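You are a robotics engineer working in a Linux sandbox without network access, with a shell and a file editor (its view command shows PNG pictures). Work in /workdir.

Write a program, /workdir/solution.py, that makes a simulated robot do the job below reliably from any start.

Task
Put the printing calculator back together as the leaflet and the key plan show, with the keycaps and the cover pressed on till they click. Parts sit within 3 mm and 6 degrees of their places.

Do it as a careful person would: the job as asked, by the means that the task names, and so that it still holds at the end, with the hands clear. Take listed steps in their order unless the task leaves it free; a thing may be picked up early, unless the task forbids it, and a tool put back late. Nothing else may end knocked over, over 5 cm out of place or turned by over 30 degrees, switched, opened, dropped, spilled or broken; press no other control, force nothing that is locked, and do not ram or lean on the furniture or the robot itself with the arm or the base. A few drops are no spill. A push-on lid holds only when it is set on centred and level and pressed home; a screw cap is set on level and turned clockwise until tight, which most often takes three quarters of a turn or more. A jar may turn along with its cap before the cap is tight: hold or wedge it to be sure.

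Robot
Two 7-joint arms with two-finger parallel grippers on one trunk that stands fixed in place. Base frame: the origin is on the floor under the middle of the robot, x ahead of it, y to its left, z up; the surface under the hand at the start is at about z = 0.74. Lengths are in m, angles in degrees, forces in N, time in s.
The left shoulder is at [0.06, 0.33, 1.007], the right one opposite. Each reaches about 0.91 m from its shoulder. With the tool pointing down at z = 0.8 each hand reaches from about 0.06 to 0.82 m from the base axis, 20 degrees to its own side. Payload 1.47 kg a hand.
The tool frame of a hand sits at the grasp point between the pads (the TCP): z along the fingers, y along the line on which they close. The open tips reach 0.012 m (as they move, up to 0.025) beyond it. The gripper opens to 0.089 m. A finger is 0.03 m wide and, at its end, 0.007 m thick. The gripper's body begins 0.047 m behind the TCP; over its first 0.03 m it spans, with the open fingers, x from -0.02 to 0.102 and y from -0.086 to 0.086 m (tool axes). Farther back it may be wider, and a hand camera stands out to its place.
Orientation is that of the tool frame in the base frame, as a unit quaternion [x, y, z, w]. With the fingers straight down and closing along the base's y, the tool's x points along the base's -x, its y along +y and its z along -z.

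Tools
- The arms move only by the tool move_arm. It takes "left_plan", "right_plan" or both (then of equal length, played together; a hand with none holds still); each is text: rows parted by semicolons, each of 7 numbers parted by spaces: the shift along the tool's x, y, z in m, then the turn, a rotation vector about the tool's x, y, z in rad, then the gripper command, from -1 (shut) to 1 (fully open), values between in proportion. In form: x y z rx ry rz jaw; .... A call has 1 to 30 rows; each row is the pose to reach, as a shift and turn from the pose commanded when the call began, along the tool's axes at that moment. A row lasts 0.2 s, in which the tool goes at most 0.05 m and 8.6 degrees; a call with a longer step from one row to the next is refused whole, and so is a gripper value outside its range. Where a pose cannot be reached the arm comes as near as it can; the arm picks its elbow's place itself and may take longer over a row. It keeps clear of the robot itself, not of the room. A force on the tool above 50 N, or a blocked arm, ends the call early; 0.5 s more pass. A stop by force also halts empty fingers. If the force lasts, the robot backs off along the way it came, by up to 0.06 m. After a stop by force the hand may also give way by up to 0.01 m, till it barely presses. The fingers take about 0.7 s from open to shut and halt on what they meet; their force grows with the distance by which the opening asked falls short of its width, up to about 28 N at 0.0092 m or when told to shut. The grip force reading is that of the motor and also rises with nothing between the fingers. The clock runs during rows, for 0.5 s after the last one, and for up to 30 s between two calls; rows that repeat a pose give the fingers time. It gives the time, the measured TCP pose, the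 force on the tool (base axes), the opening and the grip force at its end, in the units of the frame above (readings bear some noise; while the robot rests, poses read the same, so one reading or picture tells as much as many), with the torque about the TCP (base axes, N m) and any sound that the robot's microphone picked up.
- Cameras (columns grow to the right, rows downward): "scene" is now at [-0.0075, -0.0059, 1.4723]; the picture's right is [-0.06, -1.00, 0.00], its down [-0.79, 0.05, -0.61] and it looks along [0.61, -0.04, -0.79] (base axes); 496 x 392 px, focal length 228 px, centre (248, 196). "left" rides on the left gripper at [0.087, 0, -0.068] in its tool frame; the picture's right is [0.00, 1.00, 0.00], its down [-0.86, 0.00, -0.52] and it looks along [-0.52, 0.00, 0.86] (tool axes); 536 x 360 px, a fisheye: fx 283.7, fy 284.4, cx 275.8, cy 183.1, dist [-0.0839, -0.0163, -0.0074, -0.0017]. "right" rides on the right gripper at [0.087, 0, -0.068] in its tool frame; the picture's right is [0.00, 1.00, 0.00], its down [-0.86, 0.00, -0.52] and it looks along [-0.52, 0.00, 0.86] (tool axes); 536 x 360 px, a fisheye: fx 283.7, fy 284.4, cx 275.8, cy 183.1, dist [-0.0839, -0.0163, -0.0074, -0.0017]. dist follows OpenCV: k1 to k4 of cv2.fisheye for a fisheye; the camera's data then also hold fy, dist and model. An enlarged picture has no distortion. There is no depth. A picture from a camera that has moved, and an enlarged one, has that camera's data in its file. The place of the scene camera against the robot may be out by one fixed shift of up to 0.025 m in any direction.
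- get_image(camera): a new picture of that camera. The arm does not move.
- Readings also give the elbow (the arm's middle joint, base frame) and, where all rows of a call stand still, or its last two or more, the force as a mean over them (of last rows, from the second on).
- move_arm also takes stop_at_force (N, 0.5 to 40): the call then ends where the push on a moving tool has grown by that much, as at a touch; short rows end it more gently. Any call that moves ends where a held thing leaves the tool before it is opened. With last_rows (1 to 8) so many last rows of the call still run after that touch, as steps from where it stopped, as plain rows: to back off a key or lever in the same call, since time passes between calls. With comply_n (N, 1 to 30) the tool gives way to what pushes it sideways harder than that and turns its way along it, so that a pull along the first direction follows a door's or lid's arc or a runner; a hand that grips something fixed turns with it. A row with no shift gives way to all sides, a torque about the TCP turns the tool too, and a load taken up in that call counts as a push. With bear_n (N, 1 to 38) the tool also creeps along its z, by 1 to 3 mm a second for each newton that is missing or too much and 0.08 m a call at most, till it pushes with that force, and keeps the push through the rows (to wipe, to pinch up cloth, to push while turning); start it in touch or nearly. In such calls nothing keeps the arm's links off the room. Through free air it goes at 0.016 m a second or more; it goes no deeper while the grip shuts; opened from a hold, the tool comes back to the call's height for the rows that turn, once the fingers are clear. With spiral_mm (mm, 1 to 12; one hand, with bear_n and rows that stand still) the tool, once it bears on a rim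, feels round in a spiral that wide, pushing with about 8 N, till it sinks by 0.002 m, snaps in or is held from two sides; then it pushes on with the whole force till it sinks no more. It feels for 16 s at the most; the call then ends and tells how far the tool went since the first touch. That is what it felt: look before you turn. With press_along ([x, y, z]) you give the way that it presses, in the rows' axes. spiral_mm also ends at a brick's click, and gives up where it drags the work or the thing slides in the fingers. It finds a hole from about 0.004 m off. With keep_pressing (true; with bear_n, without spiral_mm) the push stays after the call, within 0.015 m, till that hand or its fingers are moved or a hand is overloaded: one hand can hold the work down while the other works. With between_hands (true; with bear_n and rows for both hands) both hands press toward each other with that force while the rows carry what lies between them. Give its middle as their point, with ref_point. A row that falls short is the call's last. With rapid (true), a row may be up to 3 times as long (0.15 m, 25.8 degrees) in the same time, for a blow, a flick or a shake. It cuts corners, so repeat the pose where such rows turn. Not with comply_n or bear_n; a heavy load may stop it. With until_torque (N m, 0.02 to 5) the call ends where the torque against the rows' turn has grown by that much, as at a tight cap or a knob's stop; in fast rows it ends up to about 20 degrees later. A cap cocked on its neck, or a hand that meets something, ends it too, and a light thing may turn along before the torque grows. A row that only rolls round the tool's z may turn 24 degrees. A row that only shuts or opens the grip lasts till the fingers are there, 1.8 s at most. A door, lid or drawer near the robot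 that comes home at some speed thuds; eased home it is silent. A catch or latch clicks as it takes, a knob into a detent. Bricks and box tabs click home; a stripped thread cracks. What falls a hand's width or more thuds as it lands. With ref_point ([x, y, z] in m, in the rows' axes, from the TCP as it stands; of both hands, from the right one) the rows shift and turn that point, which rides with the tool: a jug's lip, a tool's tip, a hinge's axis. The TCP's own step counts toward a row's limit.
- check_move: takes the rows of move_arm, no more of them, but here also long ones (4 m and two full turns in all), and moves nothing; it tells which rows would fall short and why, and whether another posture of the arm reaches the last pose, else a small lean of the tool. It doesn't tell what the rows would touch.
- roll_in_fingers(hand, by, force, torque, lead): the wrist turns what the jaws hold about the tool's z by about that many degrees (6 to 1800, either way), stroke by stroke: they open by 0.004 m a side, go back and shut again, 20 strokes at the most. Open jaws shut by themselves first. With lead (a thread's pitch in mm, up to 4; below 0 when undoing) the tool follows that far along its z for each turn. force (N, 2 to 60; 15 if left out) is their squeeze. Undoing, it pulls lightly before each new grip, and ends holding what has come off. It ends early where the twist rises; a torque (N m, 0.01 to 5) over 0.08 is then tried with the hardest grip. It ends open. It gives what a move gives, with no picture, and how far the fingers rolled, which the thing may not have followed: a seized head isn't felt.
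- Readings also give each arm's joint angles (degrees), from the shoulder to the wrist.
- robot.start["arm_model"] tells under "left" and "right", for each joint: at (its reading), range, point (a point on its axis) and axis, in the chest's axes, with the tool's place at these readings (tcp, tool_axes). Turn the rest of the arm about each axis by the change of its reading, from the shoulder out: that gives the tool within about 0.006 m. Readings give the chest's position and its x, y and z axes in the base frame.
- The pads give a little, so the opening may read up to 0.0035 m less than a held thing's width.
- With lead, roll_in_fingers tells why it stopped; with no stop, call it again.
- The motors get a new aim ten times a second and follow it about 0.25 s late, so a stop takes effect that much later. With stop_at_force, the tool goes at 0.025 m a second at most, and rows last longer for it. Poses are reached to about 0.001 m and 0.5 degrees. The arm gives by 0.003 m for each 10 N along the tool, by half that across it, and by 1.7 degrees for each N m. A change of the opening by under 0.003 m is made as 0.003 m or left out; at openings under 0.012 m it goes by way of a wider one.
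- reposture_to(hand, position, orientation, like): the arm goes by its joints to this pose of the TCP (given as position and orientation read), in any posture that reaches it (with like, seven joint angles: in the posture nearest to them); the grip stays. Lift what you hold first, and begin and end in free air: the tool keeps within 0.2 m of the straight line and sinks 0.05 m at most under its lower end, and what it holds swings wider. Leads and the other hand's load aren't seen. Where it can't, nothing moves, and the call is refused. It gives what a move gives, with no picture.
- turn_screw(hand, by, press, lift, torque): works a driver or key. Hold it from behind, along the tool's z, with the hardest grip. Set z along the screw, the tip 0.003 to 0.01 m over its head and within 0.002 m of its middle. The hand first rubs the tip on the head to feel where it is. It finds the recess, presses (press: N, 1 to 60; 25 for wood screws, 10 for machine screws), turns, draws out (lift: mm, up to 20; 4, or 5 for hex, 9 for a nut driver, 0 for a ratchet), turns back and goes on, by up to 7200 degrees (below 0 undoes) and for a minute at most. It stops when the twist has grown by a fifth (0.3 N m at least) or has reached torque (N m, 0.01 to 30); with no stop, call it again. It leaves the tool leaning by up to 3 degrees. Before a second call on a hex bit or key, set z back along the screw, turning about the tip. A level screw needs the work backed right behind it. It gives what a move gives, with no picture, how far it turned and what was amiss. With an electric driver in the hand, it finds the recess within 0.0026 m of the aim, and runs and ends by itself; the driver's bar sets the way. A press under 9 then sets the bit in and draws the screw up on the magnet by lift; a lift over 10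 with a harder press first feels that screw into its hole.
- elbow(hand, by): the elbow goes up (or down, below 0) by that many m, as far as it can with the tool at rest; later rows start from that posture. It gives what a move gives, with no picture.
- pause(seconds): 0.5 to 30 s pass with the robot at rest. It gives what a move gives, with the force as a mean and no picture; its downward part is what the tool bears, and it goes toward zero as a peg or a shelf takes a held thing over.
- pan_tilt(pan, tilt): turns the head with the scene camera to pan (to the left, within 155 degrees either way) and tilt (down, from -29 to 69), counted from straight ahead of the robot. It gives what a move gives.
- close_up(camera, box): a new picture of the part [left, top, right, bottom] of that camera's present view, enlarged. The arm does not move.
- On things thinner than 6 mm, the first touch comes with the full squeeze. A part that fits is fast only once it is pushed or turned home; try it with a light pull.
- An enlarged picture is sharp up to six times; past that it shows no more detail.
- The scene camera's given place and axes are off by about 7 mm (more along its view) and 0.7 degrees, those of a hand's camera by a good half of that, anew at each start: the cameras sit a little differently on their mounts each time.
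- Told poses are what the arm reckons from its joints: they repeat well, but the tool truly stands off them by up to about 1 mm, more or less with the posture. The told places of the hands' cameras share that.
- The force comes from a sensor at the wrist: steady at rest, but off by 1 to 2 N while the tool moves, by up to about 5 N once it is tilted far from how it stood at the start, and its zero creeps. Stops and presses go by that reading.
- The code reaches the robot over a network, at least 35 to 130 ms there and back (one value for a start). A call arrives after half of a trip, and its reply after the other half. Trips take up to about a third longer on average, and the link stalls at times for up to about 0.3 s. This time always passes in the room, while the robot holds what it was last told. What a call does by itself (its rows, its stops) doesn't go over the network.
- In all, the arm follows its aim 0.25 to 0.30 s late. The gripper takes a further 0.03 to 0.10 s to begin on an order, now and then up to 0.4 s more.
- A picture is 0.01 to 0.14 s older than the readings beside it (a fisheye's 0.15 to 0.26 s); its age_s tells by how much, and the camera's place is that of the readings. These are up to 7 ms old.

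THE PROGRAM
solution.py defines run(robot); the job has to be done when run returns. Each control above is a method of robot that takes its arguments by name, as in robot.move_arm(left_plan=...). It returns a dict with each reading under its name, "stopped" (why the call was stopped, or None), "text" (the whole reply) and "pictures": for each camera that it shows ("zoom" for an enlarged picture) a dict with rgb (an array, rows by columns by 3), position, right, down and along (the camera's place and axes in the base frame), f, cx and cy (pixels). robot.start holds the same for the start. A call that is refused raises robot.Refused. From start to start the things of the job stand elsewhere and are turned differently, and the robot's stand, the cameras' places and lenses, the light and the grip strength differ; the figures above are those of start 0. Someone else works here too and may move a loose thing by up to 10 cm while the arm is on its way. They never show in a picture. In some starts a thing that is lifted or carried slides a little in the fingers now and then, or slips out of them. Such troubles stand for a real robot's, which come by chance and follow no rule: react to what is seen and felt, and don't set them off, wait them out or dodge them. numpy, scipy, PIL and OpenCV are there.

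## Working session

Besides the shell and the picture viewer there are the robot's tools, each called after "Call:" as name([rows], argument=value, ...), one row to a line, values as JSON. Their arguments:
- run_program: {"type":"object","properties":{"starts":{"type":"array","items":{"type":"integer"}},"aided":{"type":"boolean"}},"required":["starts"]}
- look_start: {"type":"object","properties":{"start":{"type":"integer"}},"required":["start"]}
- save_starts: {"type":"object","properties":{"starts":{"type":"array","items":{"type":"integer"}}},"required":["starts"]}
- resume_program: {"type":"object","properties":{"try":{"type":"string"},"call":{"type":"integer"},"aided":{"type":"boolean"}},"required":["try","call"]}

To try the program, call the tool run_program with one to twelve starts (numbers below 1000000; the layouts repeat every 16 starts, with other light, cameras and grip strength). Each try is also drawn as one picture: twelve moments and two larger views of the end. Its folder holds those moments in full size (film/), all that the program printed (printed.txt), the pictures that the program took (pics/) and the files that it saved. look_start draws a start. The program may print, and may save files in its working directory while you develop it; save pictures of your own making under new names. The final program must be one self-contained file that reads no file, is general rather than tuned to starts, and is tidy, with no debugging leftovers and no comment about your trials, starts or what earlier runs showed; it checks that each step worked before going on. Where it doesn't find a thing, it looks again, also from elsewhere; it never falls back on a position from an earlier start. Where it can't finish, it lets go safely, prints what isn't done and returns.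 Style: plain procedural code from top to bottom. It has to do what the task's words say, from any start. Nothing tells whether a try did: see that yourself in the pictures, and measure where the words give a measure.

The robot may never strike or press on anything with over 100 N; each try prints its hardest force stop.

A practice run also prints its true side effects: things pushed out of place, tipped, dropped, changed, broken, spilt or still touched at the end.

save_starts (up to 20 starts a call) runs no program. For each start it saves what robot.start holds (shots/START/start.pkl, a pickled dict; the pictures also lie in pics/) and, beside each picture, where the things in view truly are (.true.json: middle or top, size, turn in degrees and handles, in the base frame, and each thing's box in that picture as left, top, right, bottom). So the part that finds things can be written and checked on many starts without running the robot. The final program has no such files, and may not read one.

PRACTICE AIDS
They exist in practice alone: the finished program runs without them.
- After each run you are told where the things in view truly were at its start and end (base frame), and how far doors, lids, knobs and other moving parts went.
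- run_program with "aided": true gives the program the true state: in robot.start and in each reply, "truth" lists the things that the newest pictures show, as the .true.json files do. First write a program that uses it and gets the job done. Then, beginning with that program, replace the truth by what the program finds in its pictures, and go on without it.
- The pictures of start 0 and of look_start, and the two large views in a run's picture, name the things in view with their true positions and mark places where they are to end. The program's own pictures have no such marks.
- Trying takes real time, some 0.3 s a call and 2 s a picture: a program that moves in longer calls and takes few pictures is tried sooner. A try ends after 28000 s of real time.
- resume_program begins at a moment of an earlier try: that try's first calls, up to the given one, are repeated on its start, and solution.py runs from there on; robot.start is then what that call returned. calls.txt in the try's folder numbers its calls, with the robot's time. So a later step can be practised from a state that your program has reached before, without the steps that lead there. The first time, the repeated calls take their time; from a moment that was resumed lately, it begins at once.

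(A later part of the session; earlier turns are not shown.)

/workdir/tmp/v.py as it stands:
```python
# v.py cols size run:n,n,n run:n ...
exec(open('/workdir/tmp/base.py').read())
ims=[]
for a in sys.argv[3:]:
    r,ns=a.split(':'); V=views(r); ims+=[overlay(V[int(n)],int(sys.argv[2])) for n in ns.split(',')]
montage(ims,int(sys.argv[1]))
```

```bash
cd /workdir && cat src/k_run.py
```

```text
# ---------------------------------------------------------------- the job

ATTEMPTS = 10
HANDY_SEAT = 700


def begin(robot):
    job = SimpleNamespace(robot=robot, reading=robot.start, heard="", gap={}, aim={}, shoulder={}, seat={},
                          mount={camera: np.eye(4) for camera in HANDS + ("scene",)},
                          lens=dict(robot.start["pictures"]), map=None, calculator=np.eye(4), rest=None,
                          loose={}, fitted=[], failed=[], silent=set())
    chest = np.array(robot.start["chest position"])
    for hand in HANDS:
        job.gap[hand] = FULL_GAP
        job.aim[hand] = tool_pose(job, hand)
        job.seat[hand] = inv(job.aim[hand]) @ camera_pose(job.lens[hand])
        job.shoulder[hand] = (chest + robot.start["arm_model"][hand]["point"][0]) * 1000
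    return job


def get_ready(job):
    """Finds the calculator, calibrates the cameras on it and finds the parts."""
    for pan in (0, 0, 15, -15):
        if map_table(job, pan):
            before = job.calculator
            if all(calibrate(job, hand) for hand in HANDS) and calibrate_scene(job, before) and survey(job):
                sweep(job)
                return True
    return False


def seat_distance(job):
    """How far the farthest seat is from the nearer shoulder."""
    return max(min(norm((job.calculator @ seat)[:2, 3] - job.shoulder[hand][:2]) for hand in HANDS)
               for seat in SEATS.values())


def near(job, blocks, distance):
    """The loose parts within this distance of the blocks, the nearest first."""
    gaps = {name: distances(apply(pose, lattice(box(kind_of(name).size), 10)), blocks).min()
            for name, pose in job.loose.items()}
    return sorted((name for name in gaps if gaps[name] < distance), key=gaps.get)


def make_room(job, name, goal=None):
    """Moves away one of the parts that lie close to this one, or to its goal; tells whether it did."""
    size, poses = kind_of(name).size, [pose for pose in (job.loose[name], goal) if pose is not None]
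    for other in near(job, [(pose, box(size)) for pose in poses], 55):
        way = other != name and way_aside(job, other, [(pose, box(size + 100)) for pose in poses])
        if way:
            return carry(job, way)
    return False


def lay_aside(job, name, keep_clear=()):
    """Takes a part to a free place, or a neighbour if that is in the way; tells whether the part has gone there."""
    way = way_aside(job, name, keep_clear) if name in job.loose else None
    if name in job.loose and not way:
        make_room(job, name)
    return carry(job, way)


def best_lane(job):
    """Where the calculator can be drawn nearer with the fewest parts in its way: the pull and the blocks swept."""
    lanes = []
    for aside in (0, 0.4, -0.4, 0.8, -0.8, 1.5, -1.5):
        pull = np.array([-1, aside, 0]) * max(seat_distance(job) - HANDY_SEAT, 60)
        swept = [(shift(*pull * part) @ job.calculator, CASE) for part in np.linspace(0.2, 1, 5)]
        from_rest = [distances(apply(pose, lattice(corners, 10)), swept).min() for pose, corners in rest_blocks(job)]
        from_edge = shows(job.map, job.map.to_edge, apply(swept[-1][0], CASE * (1, 1, 0)))
        if min(from_rest, default=np.inf) > 10 and from_edge.min() > 15:
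            lanes.append((len(near(job, swept, 22)) + 5 * abs(aside), pull, swept))
    return lanes and min(lanes, key=lambda lane: lane[0])[1:]


def draw_near(job, pull, swept):
    """Clears the lane and pulls the calculator along it by its cartridge holder or a fork."""
    P("draw near", pull, near(job, swept, 22))  # DBG
    if not all(lay_aside(job, name, swept) for name in near(job, swept, 22)):
        return
    way = min((plan(job, name, job.calculator @ at, job.calculator @ at) for name, at in HANDLES.items()), key=cost_of)
    if not (way and go(job, way.hand, shift(z=HOVER) @ way.start @ way.grip.pose, way.grip.gap)
            and measure_calculator(job, way.hand)):
        return
    way.start = job.calculator @ HANDLES[way.name]
    if grasp(job, way):
        follow(job, way.hand, [shift(*pull) @ job.aim[way.hand]], pace=5, stop_at_force=20)
        tell(job, way.hand, "   pulled by " + way.name)  # DBG
        follow(job, way.hand, [tool_pose(job, way.hand)])
        let_go(job, way.hand)


def supposing(job, **changes):
    return SimpleNamespace(**{**vars(job), **changes})


def grip_cost(job, name, pose, fitted):
    """How hard it would be to hold the part in this pose, with just these parts on the calculator and none about."""
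    return cost_of(plan(supposing(job, fitted=fitted, loose={}), name, pose, pose))


def earlier(name):
    return list(SEATS)[:list(SEATS).index(name)]


def too_far(job):
    """Whether the calculator stands so far off that a seat, or a part that lies behind it, is hard to get at."""
    drawn = supposing(job, calculator=shift(-200) @ job.calculator)
    return (any(grip_cost(job, name, job.calculator @ shift(z=kind_of(name).free) @ seat, earlier(name)) > 10
                for name, seat in SEATS.items() if seat_distance(job) > HANDY_SEAT)
            or any(grip_cost(drawn, name, pose, []) < np.inf == grip_cost(job, name, pose, [])
                   for name, pose in job.loose.items() if pose[0, 3] > max(job.calculator[0, 3], HANDY_SEAT)))


def hemmed_in(job, name):
    """Whether the parts that go on the calculator before this one would keep the fingers from it."""
    return grip_cost(job, name, job.loose[name], earlier(name)) > grip_cost(job, name, job.loose[name], []) + 3


def prepare(job):
    """Brings the calculator within reach, and takes away the parts that lie too close to it."""
    for _ in range(ATTEMPTS):
        lane = too_far(job) and best_lane(job)
        if lane:
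            draw_near(job, *lane)
        elif all(lay_aside(job, name) for name in [name for name in job.loose if hemmed_in(job, name)]):
            return
        survey(job)


def way_to_better(job, name, present):
    """A way to lay the part where going on to its seat costs clearly less than at present."""
    def onward(place):
        cost = cost_of(way_to_seat(job, name, place))
        return cost if cost < present - 3 else np.inf

    if tumbled(name, job.loose[name]):
        return aloft(name, job.loose[name]) and way_out(job, name) or way_upright(job, name)
    return way_aside(job, name, onward=onward)


def choose_way(job, name):
    """The way to the seat, after the part or others have been laid better where that is needed."""
    for _ in range(6):
        pose = job.loose[name]
        direct = None if tumbled(name, pose) else way_to_seat(job, name, pose)
        aside = None if cost_of(direct) < 7 else way_to_better(job, name, cost_of(direct))
        if cost_of(direct) >= 7: P("   direct", cost_of(direct), "aside", cost_of(aside), "tumbled", tumbled(name, pose))  # DBG
        if direct and not aside:
            return direct
        aside = aside or way_out(job, name)
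        if aside:
            moved = carry(job, aside)
        else:
            wished = way_to_better(supposing(job, loose={name: pose}), name, np.inf)
            moved = make_room(job, name, wished and wished.goal) or nudge(job, name)
        if not moved:
            break
    return None


def press_home(job, name):
    """Presses a part in its seat till it clicks, if it is one that does; tells whether it is home."""
    job.silent.discard(name)
    if not kind_of(name).clicks or press(job, name) or survey(job) and press(job, name):
        return True
    job.silent.add(name)
    return sits_right(job, name, pressed=True)


def fit_part(job, name):
    """Takes the part to its seat, presses it home if it is to click, and checks it; tells whether it is done."""
    job.heard = ""
    for attempt in range(ATTEMPTS):
        P("=====", name, attempt, job.reading["time"])  # DBG
        if (attempt or name not in job.loose) and not survey(job):
            continue
        for search in (search_calculator, sweep):
            if name not in job.loose:
                search(job)
        if name not in job.loose:
            return False
        if in_seat(job, name, job.loose[name], pressed=False):
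            del job.loose[name]
            if press_home(job, name):
                return True
            continue
        way = choose_way(job, name)
        if not way:
            continue
        if pick(job, way):
            if not put_on(job, way):
                put_down(job, way, way.start)
            elif sits_right(job, name, pressed=False) and press_home(job, name):
                return True
        P("   FAILED", name)  # DBG
        job.failed.append((way.hand, id(way.grip)))
    return False


def assemble(job):
    """Fits the parts in their order, and looks at the end whether those in sight are all still in their seats."""
    for _ in range(2):
        for name in SEATS:
            if name not in job.fitted:
                if not fit_part(job, name):
                    return
                job.fitted.append(name)
        P("===== final check", job.reading["time"])  # DBG
        job.fitted = [name for name in SEATS if name in ("platen", "cartridge") or sits_right(job, name, pressed=True)]
        if len(job.fitted) == len(SEATS):
            return


def run(robot):
    job = begin(robot)
    try:
        if get_ready(job):
            P("loose", {n: p[:3, 3].round().tolist() + [round(heading(p))] for n, p in job.loose.items()})  # DBG
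            save(job)  # DBG
            prepare(job)
            assemble(job)
    except robot.Refused as refusal:
        print("The robot refused a move:", refusal)
    for hand in HANDS:
        if job.gap[hand] == 0 and finger_gap(job, hand) > 5:
            let_go_here(job, hand)
        park(job, hand)
    undone = [name for name in SEATS if name not in job.fitted]
    print("Not fitted: " + ", ".join(undone) if undone else "All parts are in their seats.")
    if job.silent:
        print("No click heard from: " + ", ".join(sorted(job.silent)))
```

```bash
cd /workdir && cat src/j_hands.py
```

```text
# ---------------------------------------------------------------- picking up and letting go

def holds_on(job, way):
    return -2 < finger_gap(job, way.hand) - way.grip.width < way.grip.play


def lower(job, hand, tool, force, pace=2.0):
    """Lowers the tool to this pose unless it touches something; gives the height by which it stays above it."""
    def short():
        return tool_pose(job, hand)[2, 3] - tool[2, 3]

    if follow(job, hand, [tool], pace=pace, stop_at_force=force) and short() > 1.5:
        follow(job, hand, [shift(z=-short()) @ tool], pace=pace, stop_at_force=force)
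    if short() < -0.7:
        follow(job, hand, [shift(z=-short()) @ job.aim[hand]], pace=pace)
    return short()


def let_go(job, hand, rise=HOVER):
    follow(job, hand, [], min(finger_gap(job, hand) + 6, FULL_GAP))
    follow(job, hand, [shift(z=rise) @ job.aim[hand]], pace=15)


def let_go_here(job, hand):
    """Lowers what the hand holds till it touches something, and lets go."""
    lower(job, hand, shift(z=TABLE - job.aim[hand][2, 3]) @ job.aim[hand], 4, pace=5)
    let_go(job, hand)


def grasp(job, way):
    """Comes down from the hover and shuts the fingers on the thing; tells whether it is between them.

    They first shut only a little short of its width, so that they can't squeeze past a thing that they barely meet.
    """
    hand, tool = way.hand, way.start @ way.grip.pose
    along_pads = unit(np.cross(np.cross(DOWN, tool[:3, 1]), tool[:3, 1]))
    follow(job, hand, [shift(*along_pads * min(kind_of(way.name).size[2] + 10, HOVER)) @ tool], pace=20)
    short = lower(job, hand, tool, 6, pace=5)
    tell(job, hand, "   down short %.1f" % short)  # DBG
    if short < 2 and all(follow(job, hand, [], gap) and holds_on(job, way) for gap in (way.grip.width - 3.5, 0)):
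        tell(job, hand, "   shut")  # DBG
        way.held = inv(tool_pose(job, hand)) @ way.start
        way.held[1, 3] = 0
        return True
    tell(job, hand, "   NOT HELD")  # DBG
    let_go(job, hand)
    return False


def pick(job, way):
    """Finds the part anew from the hover, takes it and lifts it; tells whether it is held."""
    name, hand, grip = way.name, way.hand, way.grip
    P("   plan", name, hand, "cost %.1f" % way.cost, six(grip.pose), np.round(wrist(job, hand, way.start @ grip.pose)), np.round(wrist(job, hand, way.goal @ grip.pose)), way.goal[:3, 3])  # DBG
    if not go(job, hand, shift(z=HOVER) @ way.start @ grip.pose, grip.gap):
        tell(job, hand, "   GO FAILED", True)  # DBG
        return False
    if not look_again(job, hand, name):
        return False
    start = nearest(alike(name, job.loose[name]), way.start)
    if apart(start, way.start)[1] > 20:
        return False
    way.start = start
    if room(job, start @ grip.pose, grip.gap, obstacles(job, but=name)) < 0 or not grasp(job, way):
        return False
    del job.loose[name]
    follow(job, hand, [shift(z=HOVER) @ job.aim[hand]], pace=15, stop_at_force=12)
    tell(job, hand, "   lifted", job.reading["stopped"])  # DBG
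    if job.reading["stopped"]:
        let_go(job, hand)
    return holds_on(job, way)


def put_down(job, way, pose):
    """Sets the held part down in this pose; tells whether it then shows there."""
    tool = pose @ inv(way.held)
    arrived = any(holds_on(job, way) and go(job, way.hand, shift(z=HOVER) @ tool) for _ in range(2))
    tell(job, way.hand, "   put down", not arrived)  # DBG
    if not holds_on(job, way):
        return False
    if not arrived:
        let_go_here(job, way.hand)
        return False
    follow(job, way.hand, [shift(z=20) @ tool], pace=15)
    lower(job, way.hand, tool, 4, pace=4)
    tell(job, way.hand, "   set down")  # DBG
    let_go(job, way.hand)
    job.loose[way.name] = frame(pose[:3, 3]) @ turn("z", heading(pose)) if kind_of(way.name).round else pose
    return look_again(job, way.hand, way.name)


def carry(job, way):
    """Moves a part the given way, if there is one; tells whether it got there."""
    done = way is not None and pick(job, way) and put_down(job, way, way.goal)
    if way and not done:
        job.failed.append((way.hand, id(way.grip)))
    return done


def nudge(job, name):
    """Slides a part to where it is easier to grip, if that can be done; tells whether it shows again afterwards."""
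    way = way_to_slide(job, name)
    P("   nudge", name, way and (way.hand, way.move, six(inv(job.calculator) @ way.tool)))  # DBG
    if not (way and go(job, way.hand, shift(z=HOVER) @ way.tool, 0)):
        return False
    hand = way.hand
    follow(job, hand, [shift(z=12) @ way.tool], pace=15)
    touched = lower(job, hand, shift(z=-5) @ way.tool, 3) > 1.5
    tell(job, hand, "   touched %s at %.1f" % (touched, (tool_pose(job, hand) - way.tool)[2, 3]))  # DBG
    if touched:
        downward = (DOWN @ way.tool[:3, :3]).tolist()
        follow(job, hand, [shift(*way.stroke) @ job.aim[hand]], pace=2.5, bear_n=4, press_along=downward)
        tell(job, hand, "   slid")  # DBG
        job.aim[hand] = tool_pose(job, hand)
    follow(job, hand, [shift(z=HOVER) @ job.aim[hand]], pace=15)
    inspect(job, name, shift(*way.move * touched) @ job.loose.pop(name))
    return name in job.loose


def measure_held(job, way):
    """Notes how the part sits in the fingers now; tells whether it shows there."""
    tool, kind = tool_pose(job, way.hand), kind_of(way.name)
    view = close_up(job, way.hand, apply(tool @ way.held, box(kind.size + 20)))
    axes = abs(way.held[:3, :3].T)
    sigma = leeway(way.name, axes @ (3, 1.5, 3), axes @ (1.5, 8, 1.5))
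    reaches = (1.4 * kind.grain, 0.8 * kind.grain, 0.7, 0.4)
    best, best_share = None, kind.clear - 0.1
    for x, z in sorted(places_near((0, 0), 9, 3), key=norm):
        start = tool @ shift(x, 0, z) @ way.held
        pose, share = fit([view], start, edges_of(way.name), sigma, reaches)
        if share > best_share:
            best, best_share = pose, share + 0.03
        if share > kind.clear:
            break
    P("   held", way.name, "share %.2f" % (best_share - 0.03), (x, z), "change", best is not None and six(inv(tool) @ best @ inv(way.held) @ shift(*way.held[:3, 3])) - np.r_[way.held[:3, 3], 0, 0, 0])  # DBG
    snap("held " + way.name, view, tool @ way.held if best is None else best, tool)  # DBG
    if best is None:
        return False
    if way.name in STEMS:
        best = fit([view], best, edges_of(way.name) + [edge(CAP_BODY, None, 0.3)], sigma, reaches[1:])[0]
    way.held = inv(tool) @ best
    return True


# ---------------------------------------------------------------- putting a part on the calculator

# Where to feel for a seat: along the pads, which is how the camera looks and is least sure, and across them.
TRIALS = [(0, 0), (1, 0), (-1, 0), (0, 0.8), (0, -0.8), (2, 0), (-2, 0), (1, -0.8), (-1, 0.8), (1, 0.8), (-1, -0.8),
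          (3, 0), (-3, 0), (0, 1.6), (0, -1.6)]


def put_on(job, way):
    """Sets the held part into its seat, feeling for it round the measured place; tells whether it went in."""
    hand, kind = way.hand, kind_of(way.name)
    seat = inv(job.calculator) @ shift(z=-kind.free) @ way.goal

    def tool_for(height, along=0, across=0):
        tool = job.calculator @ shift(z=height) @ seat @ inv(way.held)
        return shift(*along * np.cross(DOWN, tool[:3, 1]) + across * tool[:3, 1]) @ tool

    def measured():
        return (holds_on(job, way) and measure_held(job, way)
                and measure_calculator(job, hand, [(tool_pose(job, hand) @ way.held, box(kind.size))]))

    arrived = go(job, hand, tool_for(kind.rim + 24))
    tell(job, hand, "   arrived", not arrived)  # DBG
    if not (arrived and measured()):
        return False
    follow(job, hand, [tool_for(kind.rim + 4)], pace=5, stop_at_force=6)
    job.heard = ""
    for count, aside in enumerate(TRIALS):
        if count % 4 == 0 and not measured():
            return False
        follow(job, hand, [tool_for(kind.rim + 2.5, *aside)], pace=10)
        short = lower(job, hand, tool_for(kind.free, *aside), 6)
        tell(job, hand, "   trial %s short %.1f" % (np.array(aside,float), short))  # DBG
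        if not holds_on(job, way):
            return False
        if short < 2.3:
            before = way.held
            if way.name in STEMS and not (measure_held(job, way) and apart(before, way.held)[1] < 5):
                return False
            let_go(job, hand, 20)
            return True
        follow(job, hand, [shift(z=3) @ job.aim[hand]], pace=10)
    return False


def clicked(job):
    return "snap" in job.heard or "click" in job.heard


def press(job, name):
    """Presses on the part with the shut fingertips till it clicks; tells whether it did."""
    kind = kind_of(name)
    top = SEATS[name] @ shift(z=kind.size[2] / 2)
    touch = fingertips_on(job, [job.calculator @ top], obstacles(job))
    if not touch:
        return False
    hand, tips = touch
    above = job.calculator @ shift(z=kind.free + 9) @ top @ tips
    distance, angle = apart(above, job.aim[hand])
    if angle < 15 and distance < 40:
        arrived = follow(job, hand, [], 0) and follow(job, hand, [above], pace=15)
    else:
        arrived = go(job, hand, above, 0)
    part = job.calculator @ shift(z=kind.free) @ SEATS[name], box(kind.size)
    if not (arrived and measure_calculator(job, hand, [part])):
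        return False
    tool = job.calculator @ top @ tips
    follow(job, hand, [shift(z=kind.free + 6) @ tool], pace=10)
    for force in (20, 30, 40):
        follow(job, hand, [shift(z=-22) @ tool], pace=2, stop_at_force=force)
        tell(job, hand, "   press %d at %.1f" % (force, (tool_pose(job, hand) - tool)[2, 3]))  # DBG
        follow(job, hand, [shift(z=4) @ tool], pace=10)
        if clicked(job):
            break
    follow(job, hand, [shift(z=HOVER) @ tool], pace=20)
    follow(job, hand, [], 40)
    return clicked(job)


def in_seat(job, name, pose, pressed):
    """Whether the part is in its seat in this pose; till it has been pressed, it may stand higher and less straight."""
    seat, slack = job.calculator @ SEATS[name], kind_of(name).free * (not pressed)
    seat[2, 3] += np.clip(pose[2, 3] - seat[2, 3], 0, slack)
    distance, angle = apart(seat, nearest(alike(name, pose), seat))
    return distance < 2.7 and angle < 5.5 + slack / 2


def shows_seated(job, hand, name, pressed):
    """Whether the hand's camera shows the part in its seat."""
    kind = kind_of(name)
    if not (hand and measure_calculator(job, hand, [(job.calculator @ SEATS[name], box(kind.size))])):
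        return False
    seat, sigma = job.calculator @ SEATS[name], leeway(name, (1, 1, 2), 2)
    view = close_up(job, hand, apply(seat, box(kind.size + 16)))
    for height in [0] if pressed else np.arange(0, kind.free + 1, 3):
        pose, share = fit([view], shift(z=height) @ seat, edges_of(name), sigma, FINE, calculator_blocks(job))
        P("   seated", name, "share %.2f" % share, six(inv(seat) @ pose), pressed, height)  # DBG
        if not height: snap("seated " + name, view, pose, seat)  # DBG
        if share > 0.55 and in_seat(job, name, pose, pressed):
            return True
    return False


def sits_right(job, name, pressed):
    """Whether the part shows in its seat, from where the hand is or else from other sides."""
    place = (job.calculator @ SEATS[name])[:3, 3]
    hand = min(HANDS, key=lambda hand: norm(job.aim[hand][:3, 3] - place))
    if norm(job.aim[hand][:3, 3] - place) < 120 and shows_seated(job, hand, name, pressed):
        return True
    return any(shows_seated(job, look_down_on(job, place, side), name, pressed) for side in SIDES)
```

```bash
cd /workdir && cat src/i_look.py
```

```text
# ---------------------------------------------------------------- looking with the hand cameras

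# The sides from which a hand looks at a place: its lean away from the shoulder and the angle of its last joint.
SIDES = ((0.6, 0), (0.3, 100), (0.3, -100), (0, 0))


def lookout(job, hand, target, distance, lean, spin):
    """The tool pose from which the hand's camera has the target in its middle; None if the arm can't get there."""
    outward = unit(np.r_[(target - job.shoulder[hand])[:2], 0])
    tool = shift(*target)
    for _ in range(3):
        tool = tool_at(job, hand, tool[:3, 3], DOWN + lean * outward, spin)
        tool = shift(*target - apply(tool @ job.seat[hand], (0, 0, distance))) @ tool
    clear = job.map is None or room(job, tool, FULL_GAP, obstacles(job)) > 15
    return tool if clear and within_reach(job, hand, tool) else None


def calculator_view(job, hand):
    view = close_up(job, hand, apply(job.calculator, block(-110, 110, -145, 145, 30, 30)))
    view.colours = colour_maps(view.image)
    return view


def measure_calculator(job, hand, blocks=()):
    """Refines the calculator's pose from where the hand is; tells whether it stands about where it was."""
    view = close_up(job, hand, apply(job.calculator, block(-80, 80, -120, 58, 30, 45)))
    for start in sorted(product((0, -4, 4), repeat=3), key=norm):
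        pose, share = fit_calculator(job, view, job.calculator @ shift(*start), NEARBY, (4, 2, 1, 0.6, 0.4), blocks)
        if share > 0.45 or not any(start): P("   calc share %.2f" % share, "change", six(inv(job.calculator) @ pose), *[start][:any(start)])  # DBG
        if not any(start): snap("calc", view, pose)  # DBG
        if share > 0.45:
            job.calculator = pose
            return True
    return False


def calibrate(job, hand):
    """Works out how the hand's camera sits on its mount from views of the calculator; tells whether they agree."""
    target = apply(job.calculator, (0, -25, 35))
    tools = [lookout(job, hand, target, distance, lean, spin)
             for spin, distance, lean in product(range(-120, 121, 30), (205, 330), (0.15, 0.55, 1.0))]
    tools = [tool for tool in tools if tool is not None]
    chosen = [0] if tools else []
    while 0 < len(chosen) < min(6, len(tools)):
        chosen.append(np.argmax([min(np.dot(apart(tool, tools[i]), (0.4, 1)) for i in chosen) for tool in tools]))
    sightings = []
    for i in sorted(chosen):
        if go(job, hand, tools[i], FULL_GAP):
            view = calculator_view(job, hand)
            pose = find_calculator(job, view, places_near(job.calculator[:2, 3], 50, 5))
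            if pose is not None:
                job.calculator = pose
                sightings.append((view.told, inv(view.pose) @ pose))
    if len(sightings) < 3:
        return False

    def misfits(guess):
        standing = on_table(*guess[6:9]) @ shift(z=guess[9])
        seen = [untwist(inv(standing) @ told @ twist(guess[:6]) @ pose) / (0.6, 0.6, 0.6, 0.2, 0.2, 0.15)
                for told, pose in sightings]
        return np.r_[np.ravel(seen), guess[:6] / (5, 5, 9, 0.5, 0.5, 0.5), guess[9] / 0.2]

    solution = least_squares(misfits, np.r_[np.zeros(6), job.calculator[:2, 3], heading(job.calculator), 0])
    P("calibrated", hand, len(tools), len(sightings), solution.x, abs(solution.fun).max(), solution.fun[:-7].reshape(-1, 6).std(0))  # DBG
    if abs(solution.fun).max() > 6:
        return False
    job.mount[hand], job.calculator = twist(solution.x[:6]), on_table(*solution.x[6:9])
    return True


def calibrate_scene(job, before):
    """Shifts the scene camera's place till it shows the calculator where the hands have found it.

    It must still stand where that camera showed it before.
    """
    picture_table(job, 0)
    view = calculator_view(job, "scene")
    seen = find_calculator(job, view, places_near(job.calculator[:2, 3], 60, 5))
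    P("scene sees", seen is not None and (six(seen), six(before)))  # DBG
    if seen is None or apart(seen, job.calculator)[1] > 3 or norm((seen - before)[:2, 3]) > 15:
        return False
    job.mount["scene"] = inv(view.told) @ job.calculator @ inv(seen) @ view.pose
    P("scene mount", six(job.mount["scene"]))  # DBG
    return True


def fit_on_table(job, view, name, guess, within):
    """The pose of a part on the table or the rest near the guess, and the share of its outlines that shows."""
    kind = kind_of(name)
    view.colours = colour_maps(view.image)
    found = spot([view], name, places_near(guess[:2, 3], within, kind.grain))
    P("   spotted", found and found[0][0])  # DBG
    upright = [pose @ turn("z", yaw) for score, pose in found if score > 0.25 for yaw in (0, 90)]
    fallen = [pose @ shift(z=(size_in(name, fall) - kind.size)[2] / 2) @ fall
              for pose, fall in product(upright, kind.falls)]
    groups = [([guess], 0.7, 0.3, 0.03), (upright, 0.7, 0.3, 0), (fallen, 0.7, 0.3, -0.05),
              ([guess] + upright, 8, 12, -0.08)]
    reaches = (3 * kind.grain, 1.5 * kind.grain, 1.5, 0.8, 0.5)
    best, best_share, best_score = guess, 0, 0
    for starts, height, tilt, bonus in groups:
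        for start in starts if best_score < 1 + bonus else ():
            up = abs(start[2, :3]).round()
            sigma = leeway(name, np.where(up, height, 8), np.where(up, 10, tilt))
            pose, share = fit([view], start, kind.edges, sigma, reaches, obstacles(job))
            score = share + bonus - 0.1 * (name == "cartridge" and facing(view, pose) < 0.2)
            if score > best_score:
                best, best_share, best_score = pose, share, score
    return best, best_share


def fit_anywhere(job, views, name, guess, within):
    """The same for a part that may lie on anything and at any tilt; a single view can only refine the guess."""
    kind, blocks = kind_of(name), obstacles(job)
    body, *marks = kind.edges
    starts, on_deck = [guess], TABLE + DECK + kind.size[2] / 2
    if len(views) > 1:
        for view in views:
            view.colours = clutter_maps(job, view, name)
        places = places_near(guess[:2, 3], within, kind.grain)
        leads = [pose for score, pose in spot(views, name, places, range(0, 64, 4)) if score > 0.25]
        turns = [turn("z", yaw) @ fall for yaw in range(0, 180, 30) for fall in FACES_UP[:1] + kind.falls]
        rough = [edge(body.points, PURPLER if name == "cartridge" else None)] + marks * (name != "cartridge")
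        starts += [fit(views, pose @ way, rough, leeway(name, 8, 30), (9, 6, 4, 3), blocks)[0]
                   for pose, way in product(leads, ANY_TURNS if kind.falls is FALLS else turns)]
        starts += [shift(z=on_deck - pose[2, 3]) @ pose @ shift(y=y) @ turn("z", yaw)
                   for pose, y, yaw in product(leads + [guess], range(-12, 13, 4), (0, -8, 8)) if kind.round]
    best, best_share, best_score = guess, 0, 0
    for start in starts:
        sigma = leeway(name, 8, 10) if len(views) > 1 else leeway(name, 2, 3)
        pose, share = fit(views, start, [edge(body.points)] + marks, sigma, FINE, blocks)
        score = share + 0.1 * (kind.round and abs(pose[2, 3] - on_deck) < 1.5)
        score -= 0.1 * (name == "cartridge" and max(facing(view, pose) for view in views) < 0.2)
        buried = kind.round and np.mean(distances(apply(pose, core_of(name)), blocks) == 0) > 0.25
        if score > best_score and not buried and all(apart(pose, other)[0] > 10 for other in known_parts(job).values()):
            best, best_share, best_score = pose, share, score
    return best, best_share


def identify_cap(job, views, name, pose, guess):
    """The name and the full pose of the cap whose outline fits this pose, and whether its legend shows.

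    What the views leave open is taken from the guess. A cap that has fallen over counts as the next missing one
    till it is upright again; the name is None if this may be no cap at all.
    """
    likeness, key, pose = max((read_key(view, pose) for view in views), key=lambda reading: reading[0])
    P("   read", key, "%.2f" % likeness, "facing", np.array([facing(view, pose) for view in views]))  # DBG
    on_side = abs(pose[2, 2]) < 0.7
    legible = likeness + 0.2 * (key == name) + 0.12 * on_side > 0.85
    if legible and key in STEMS and pose[2, 2] > 0.7:
        return key, pose, True
    if not (legible and key in STEMS):
        overs = (0,) if legible else (0, 180)
        pose = nearest([pose @ turn("z", yaw) @ turn("x", over) for yaw in range(0, 360, 90) for over in overs], guess)
    distance, angle = apart(pose, guess)
    if legible or name in STEMS and distance < 10 and angle < 20 or len(views) > 1 and on_side:
        return name if name in STEMS else next(key for key in missing(job) if key in STEMS), pose, likeness > 0.85
    return None, pose, False


def locate(job, views, name, guess, within):
    """Notes the loose part of this kind that the views show near the guess; gives its own name, or None.

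    From several views together it is also found where it lies on something.
    """
    if len(views) > 1 or aloft(name, guess):
        pose, share = fit_anywhere(job, views, name, guess, within)
    else:
        pose, share = fit_on_table(job, views[0], name, guess, within)
    P("   located", name, len(views), "share %.2f" % share, six(pose), "off", (pose - guess)[:3, 3], "up", pose[2, :3])  # DBG
    for view in views: snap("locate " + name, view, pose, guess)  # DBG
    legible = False
    if kind_of(name) is KINDS["cap"]:
        name, pose, legible = identify_cap(job, views, name, pose, guess)
    elif name == "cartridge" and all(abs(facing(view, pose)) < 0.2 for view in views):
        pose = nearest([pose, pose @ turn("x", 180), pose @ turn("y", 180), pose @ turn("z", 180)], guess)
    enough = 0.45 if legible else 0.6 if name != "platen" else 0.57 if aloft(name, pose) else 0.52
    if name is None or name in job.fitted or share < enough:
        return None
    job.loose[name] = pose
    return name


def part_view(job, hand, name, guess, within):
    span = norm(kind_of(name).size[:2]) / 2 + within + 25
    return close_up(job, hand, block(-span, span, -span, span, 0, 0) + guess[:3, 3])


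def look_again(job, hand, name):
    """Finds a known part anew from where the hand is; tells whether it is still there."""
    guess = job.loose.pop(name)
    return locate(job, [part_view(job, hand, name, guess, 8)], name, guess, 8) == name


def look_down_on(job, point, side=SIDES[0]):
    """Brings a hand's camera over the point, unless one is there already; gives that hand, or None."""
    hands = sorted(HANDS, key=lambda hand: norm((point - job.shoulder[hand])[:2]))
    for hand in hands if side == SIDES[0] else ():
        camera = job.aim[hand] @ job.seat[hand]
        aside = apply(inv(camera), point)
        if norm((camera[:3, 3] - point)[:2]) < 90 and 170 < aside[2] < 260 and norm(aside[:2]) < 80:
            return hand
    for lean, hand in product(sorted((0, 0.25, 0.55, 0.8, 1.1), key=lambda lean: abs(lean - side[0])), hands):
        tool = lookout(job, hand, point, 215, lean, side[1])
        if tool is not None and go(job, hand, tool, FULL_GAP):
            return hand
    return None


def inspect(job, name, guess):
    """Notes the part that lies near the guess, if it shows from one side or else from all sides together."""
    views = []
    for side in SIDES:
        hand = look_down_on(job, guess[:3, 3], side)
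        if hand:
            view, before = part_view(job, hand, name, guess, 20), job.calculator
            if aloft(name, guess):
                measure_calculator(job, hand, [(guess, box(kind_of(name).size))])
            elif locate(job, [view], name, guess, 20):
                return
            for earlier_view in views:
                earlier_view.pose = job.calculator @ inv(before) @ earlier_view.pose
            views.append(view)
    if len(views) > 1:
        locate(job, views, name, guess, 20)


def missing(job):
    return [name for name in SEATS if name not in job.fitted and name not in job.loose]


def missing_kinds(job):
    kinds = ["cap" if name in STEMS else name for name in missing(job)]
    return [kind for kind in ("cover", "roll", "cartridge", "platen", "cap") if kind in kinds]


def survey(job):
    """Brings the map and the places of the loose parts up to date; tells whether the calculator was found."""
    top = map_table(job, 0) or map_table(job, 15) or map_table(job, -15)
    if not top:
        return False
    known, job.loose = job.loose, {}
    leads = []
    for name, pose in leads_in(top, top.islands, missing_kinds(job)):
        same = [other for other in known if kind_of(other) is kind_of(name) and norm((known[other] - pose)[:2, 3]) < 7
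                and (name == "cap" or abs((heading(known[other]) - heading(pose) + 90) % 180 - 90) < 15)]
        if same:
            job.loose[same[0]] = known.pop(same[0])
        else:
            leads.append((name, pose))
    leads += known.items()
    P("survey: kept", list(job.loose), "leads", [(n, p[:2, 3].round().tolist()) for n, p in leads])  # DBG
    snap_map(job, top)  # DBG
    here = np.array([300, -600])
    while leads:
        name, pose = leads.pop(np.argmin([norm(pose[:2, 3] - here) + 500 * (pose[1, 3] > 0) for _, pose in leads]))
        here = pose[:2, 3]
        if name in missing(job) + missing_kinds(job):
            inspect(job, name, pose)
    job.map.to_boards = distance_map(top.boards & ~grown(covered(top, loose_blocks(job)), 6))
    return True


def search_calculator(job):
    """Looks on top of the calculator, from side after side, till no part is missing."""
    for side in SIDES:
        hand = missing(job) and look_down_on(job, apply(job.calculator, (0, 0, 40)), side)
        if hand:
            view = calculator_view(job, hand)
            for kind in missing_kinds(job):
                view.colours = clutter_maps(job, view, kind)
                places = apply(job.calculator, lattice(CASE * (1, 1, 0), KINDS[kind].grain))[::2, :2]
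                leads = spot([view], kind, places, (35,), most=5)
                P("   on calculator", kind, [(round(s, 2), apply(inv(job.calculator), p[:3, 3]).round().tolist()) for s, p in leads])  # DBG
                snap("search", view, job.calculator)  # DBG
                for score, pose in leads:
                    if score > 0.4 and kind in missing_kinds(job):
                        inspect(job, kind, pose)


def sweep(job):
    """Goes over the table with the hand cameras, from behind the calculator on, till no part is missing."""
    places = grid(range(320, 900, 180), range(-630, 631, 180), TABLE)
    places = places[shows(job.map, job.map.to_edge, places) > 0]
    for place in sorted(places, key=lambda place: norm(place - job.calculator[:3, 3] - (150, 0, 0))):
        hand = missing(job) and look_down_on(job, place + (0, 0, 40))
        if hand:
            view = close_up(job, hand, block(-170, 170, -170, 170, 0, 0) + place)
            top = top_view([view], place[:2] - 170, place[:2] + 170)
            bare = shows(job.map, np.minimum(job.map.to_edge, job.map.to_boards), top.ground) > 0
            known = calculator_blocks(job) + loose_blocks(job) + view.gripper
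            leads = leads_in(top, top.seen & bare & ~covered(top, known), missing_kinds(job))
            P("   sweep", place, [(n, p[:2, 3].round().tolist()) for n, p in leads])  # DBG
            snap("sweep", view, shift(*place))  # DBG
            for kind, pose in leads:
                if kind in missing_kinds(job):
                    inspect(job, kind, pose)
```

```bash
cd /workdir && ls runs | tail -12; grep -n "held 9" -B6 -A8 runs/030_start93/out.txt | head -90; timeout 100 python tmp/v.py 3 400 030_start93:81,83; grep -h "   held" runs/029_*/out.txt runs/030_*/out.txt | awk '{print $2, $4}' | python -c "
import sys,collections,numpy as np
d=collections.defaultdict(list)
for l in sys.stdin:
    n,s=l.split()
    k=n if n in('platen','cartridge','cover','roll') else 'cap'
    d[k].append(float(s))
for k,v in d.items(): print(k,len(v),np.sort(v)[:15],np.median(v))
"
```

```text
029_start89
029_start90
029_start91
030_start100
030_start102
030_start111
030_start92
030_start93
030_start94
030_start96
030_start97
030_start99
327-      [#78 locate 9]
328-   read 9 1.00 facing [0.86]
329-   down short 0.0 r t 625.5 err [-0.34  0.11  0.04] 0.15 F [-0.2, 0.0, 0.5] gap 0.0261    q 
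330-   shut r t 628.0 err [-0.34  0.11  0.14] 0.15 F [-0.2, -0.1, 0.4] gap 0.018    q 
331-   lifted r t 630.8 err [-0.34 -0.29  0.24] 0.15 F [-0.3, 0.0, 0.4] gap 0.018    q 
332-   arrived r t 636.8 err [-0.07 -0.3  -0.45] 0.12 F [-0.3, 0.1, 0.6] gap 0.018    q 
333:   held 9 share 0.98 (0.0, 0.0) change [ 0.21 -0.73 -1.06 -0.07  0.6   0.08]
334:      [#79 held 9]
335-   calc share 0.79 change [ 0.02  1.35  0.    0.03  0.29 -0.15]
336-      [#80 calc]
337:   held 9 share 0.99 (0.0, 0.0) change [ 0.68 -0.22 -0.34  0.06  0.41 -0.04]
338:      [#81 held 9]
339-   calc share 0.76 change [ 0.37 -0.14  0.25 -0.01  0.04  0.04]
340-      [#82 calc]
341-   trial [0. 0.] short 0.1 r t 643.0 err [ 0.3  -0.22  0.06] 0.20 F [-0.2, 0.0, 0.7] gap 0.018    q 
342:   held 9 share 0.75 (9.0, 9.0) change False
343:      [#83 held 9]
344-   put down r t 650.2 err [-0.29  0.26  0.49] 0.23 F [0.2, 0.1, 0.5] gap 0.018    q 
345-   set down r t 653.9 err [ 0.11 -0.14  0.19] 0.23 F [-0.5, -0.1, 0.6] gap 0.018    q 
346-   spotted 1.0357744693756104
347-   located 9 1 share 0.89 [617.59  41.68 748.39   0.02  -0.04 153.25] off [-0.15  0.58  0.3 ] up [ 0. -0.  1.]
348-      [#84 locate 9]
349-   read 9 1.00 facing [0.86]
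350-   FAILED 9
351-===== 9 3 656.8
--
359-      [#86 locate 9]
360-   read 9 0.99 facing [0.84]
361-   down short -0.2 r t 682.5 err [-0.31  0.13 -0.18] 0.13 F [-0.1, -0.1, 0.1] gap 0.0273    q 
362-   shut r t 685.0 err [-0.11  0.13  0.32] 0.13 F [0.1, -0.3, 0.4] gap 0.018    q 
363-   lifted r t 687.9 err [-0.21  0.13  0.32] 0.13 F [0.0, -0.3, 0.1] gap 0.018    q 
364-   arrived r t 694.0 err [ 0.35 -0.33 -0.51] 0.37 F [-0.1, -0.2, 0.2] gap 0.018    q 
365:   held 9 share 1.00 (0.0, 0.0) change [ 0.05 -1.05 -1.15 -0.08  0.5   0.22]
366:      [#87 held 9]
367-   calc share 0.81 change [-0.06  0.35 -0.27  0.04  0.02 -0.04]
368-      [#88 calc]
369:   held 9 share 1.00 (0.0, 0.0) change [ 0.58  0.45 -0.32  0.13  0.37  0.04]
370:      [#89 held 9]
371-   calc share 0.77 change [-0.1   0.01 -0.06  0.01 -0.02  0.05]
372-      [#90 calc]
373-   trial [0. 0.] short 0.1 r t 700.1 err [ 0.33 -0.16  0.13] 0.23 F [-0.1, 0.1, 0.3] gap 0.018    q 
374:   held 9 share 1.00 (0.0, 0.0) change [ 0.38 -0.09 -0.67  0.07  0.52  0.04]
375:      [#91 held 9]
376-   calc share 0.81 change [-0.08 -0.15 -0.17 -0.   -0.   -0.04]
377-      [#92 calc]
378-   seated 9 share 1.00 [ 0.26  0.27  1.86 -0.04 -0.11  0.43] False 0.0
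379-      [#93 seated 9]
380-   calc share 0.80 change [ 0.18 -0.01  0.24 -0.04  0.02  0.01]
381-      [#94 calc]
382-      (stop [])
383-   press 20 at 0.8 r t 711.5 err [0. 0. 0.] 0.00 F [-0.9, -0.4, 1.9] gap 0.0 STOP  snap q 
platen 36 [0.64 0.68 0.7  0.7  0.72 0.75 0.76 0.77 0.77 0.78 0.78 0.79 0.79 0.8
 0.8 ] 0.82
cartridge 38 [0.73 0.79 0.82 0.87 0.88 0.91 0.93 0.93 0.96 0.96 0.96 0.97 0.97 0.97
 0.98] 0.98
cover 36 [0.87 0.87 0.88 0.88 0.88 0.89 0.9  0.91 0.91 0.91 0.91 0.91 0.92 0.92
 0.93] 0.93
roll 36 [0.67 0.72 0.73 0.73 0.74 0.75 0.75 0.76 0.76 0.76 0.77 0.77 0.78 0.78
 0.78] 0.79
cap 651 [0.75 0.98 0.98 0.98 0.98 0.98 0.98 0.99 0.99 0.99 0.99 0.99 0.99 0.99
 0.99] 1.0
```

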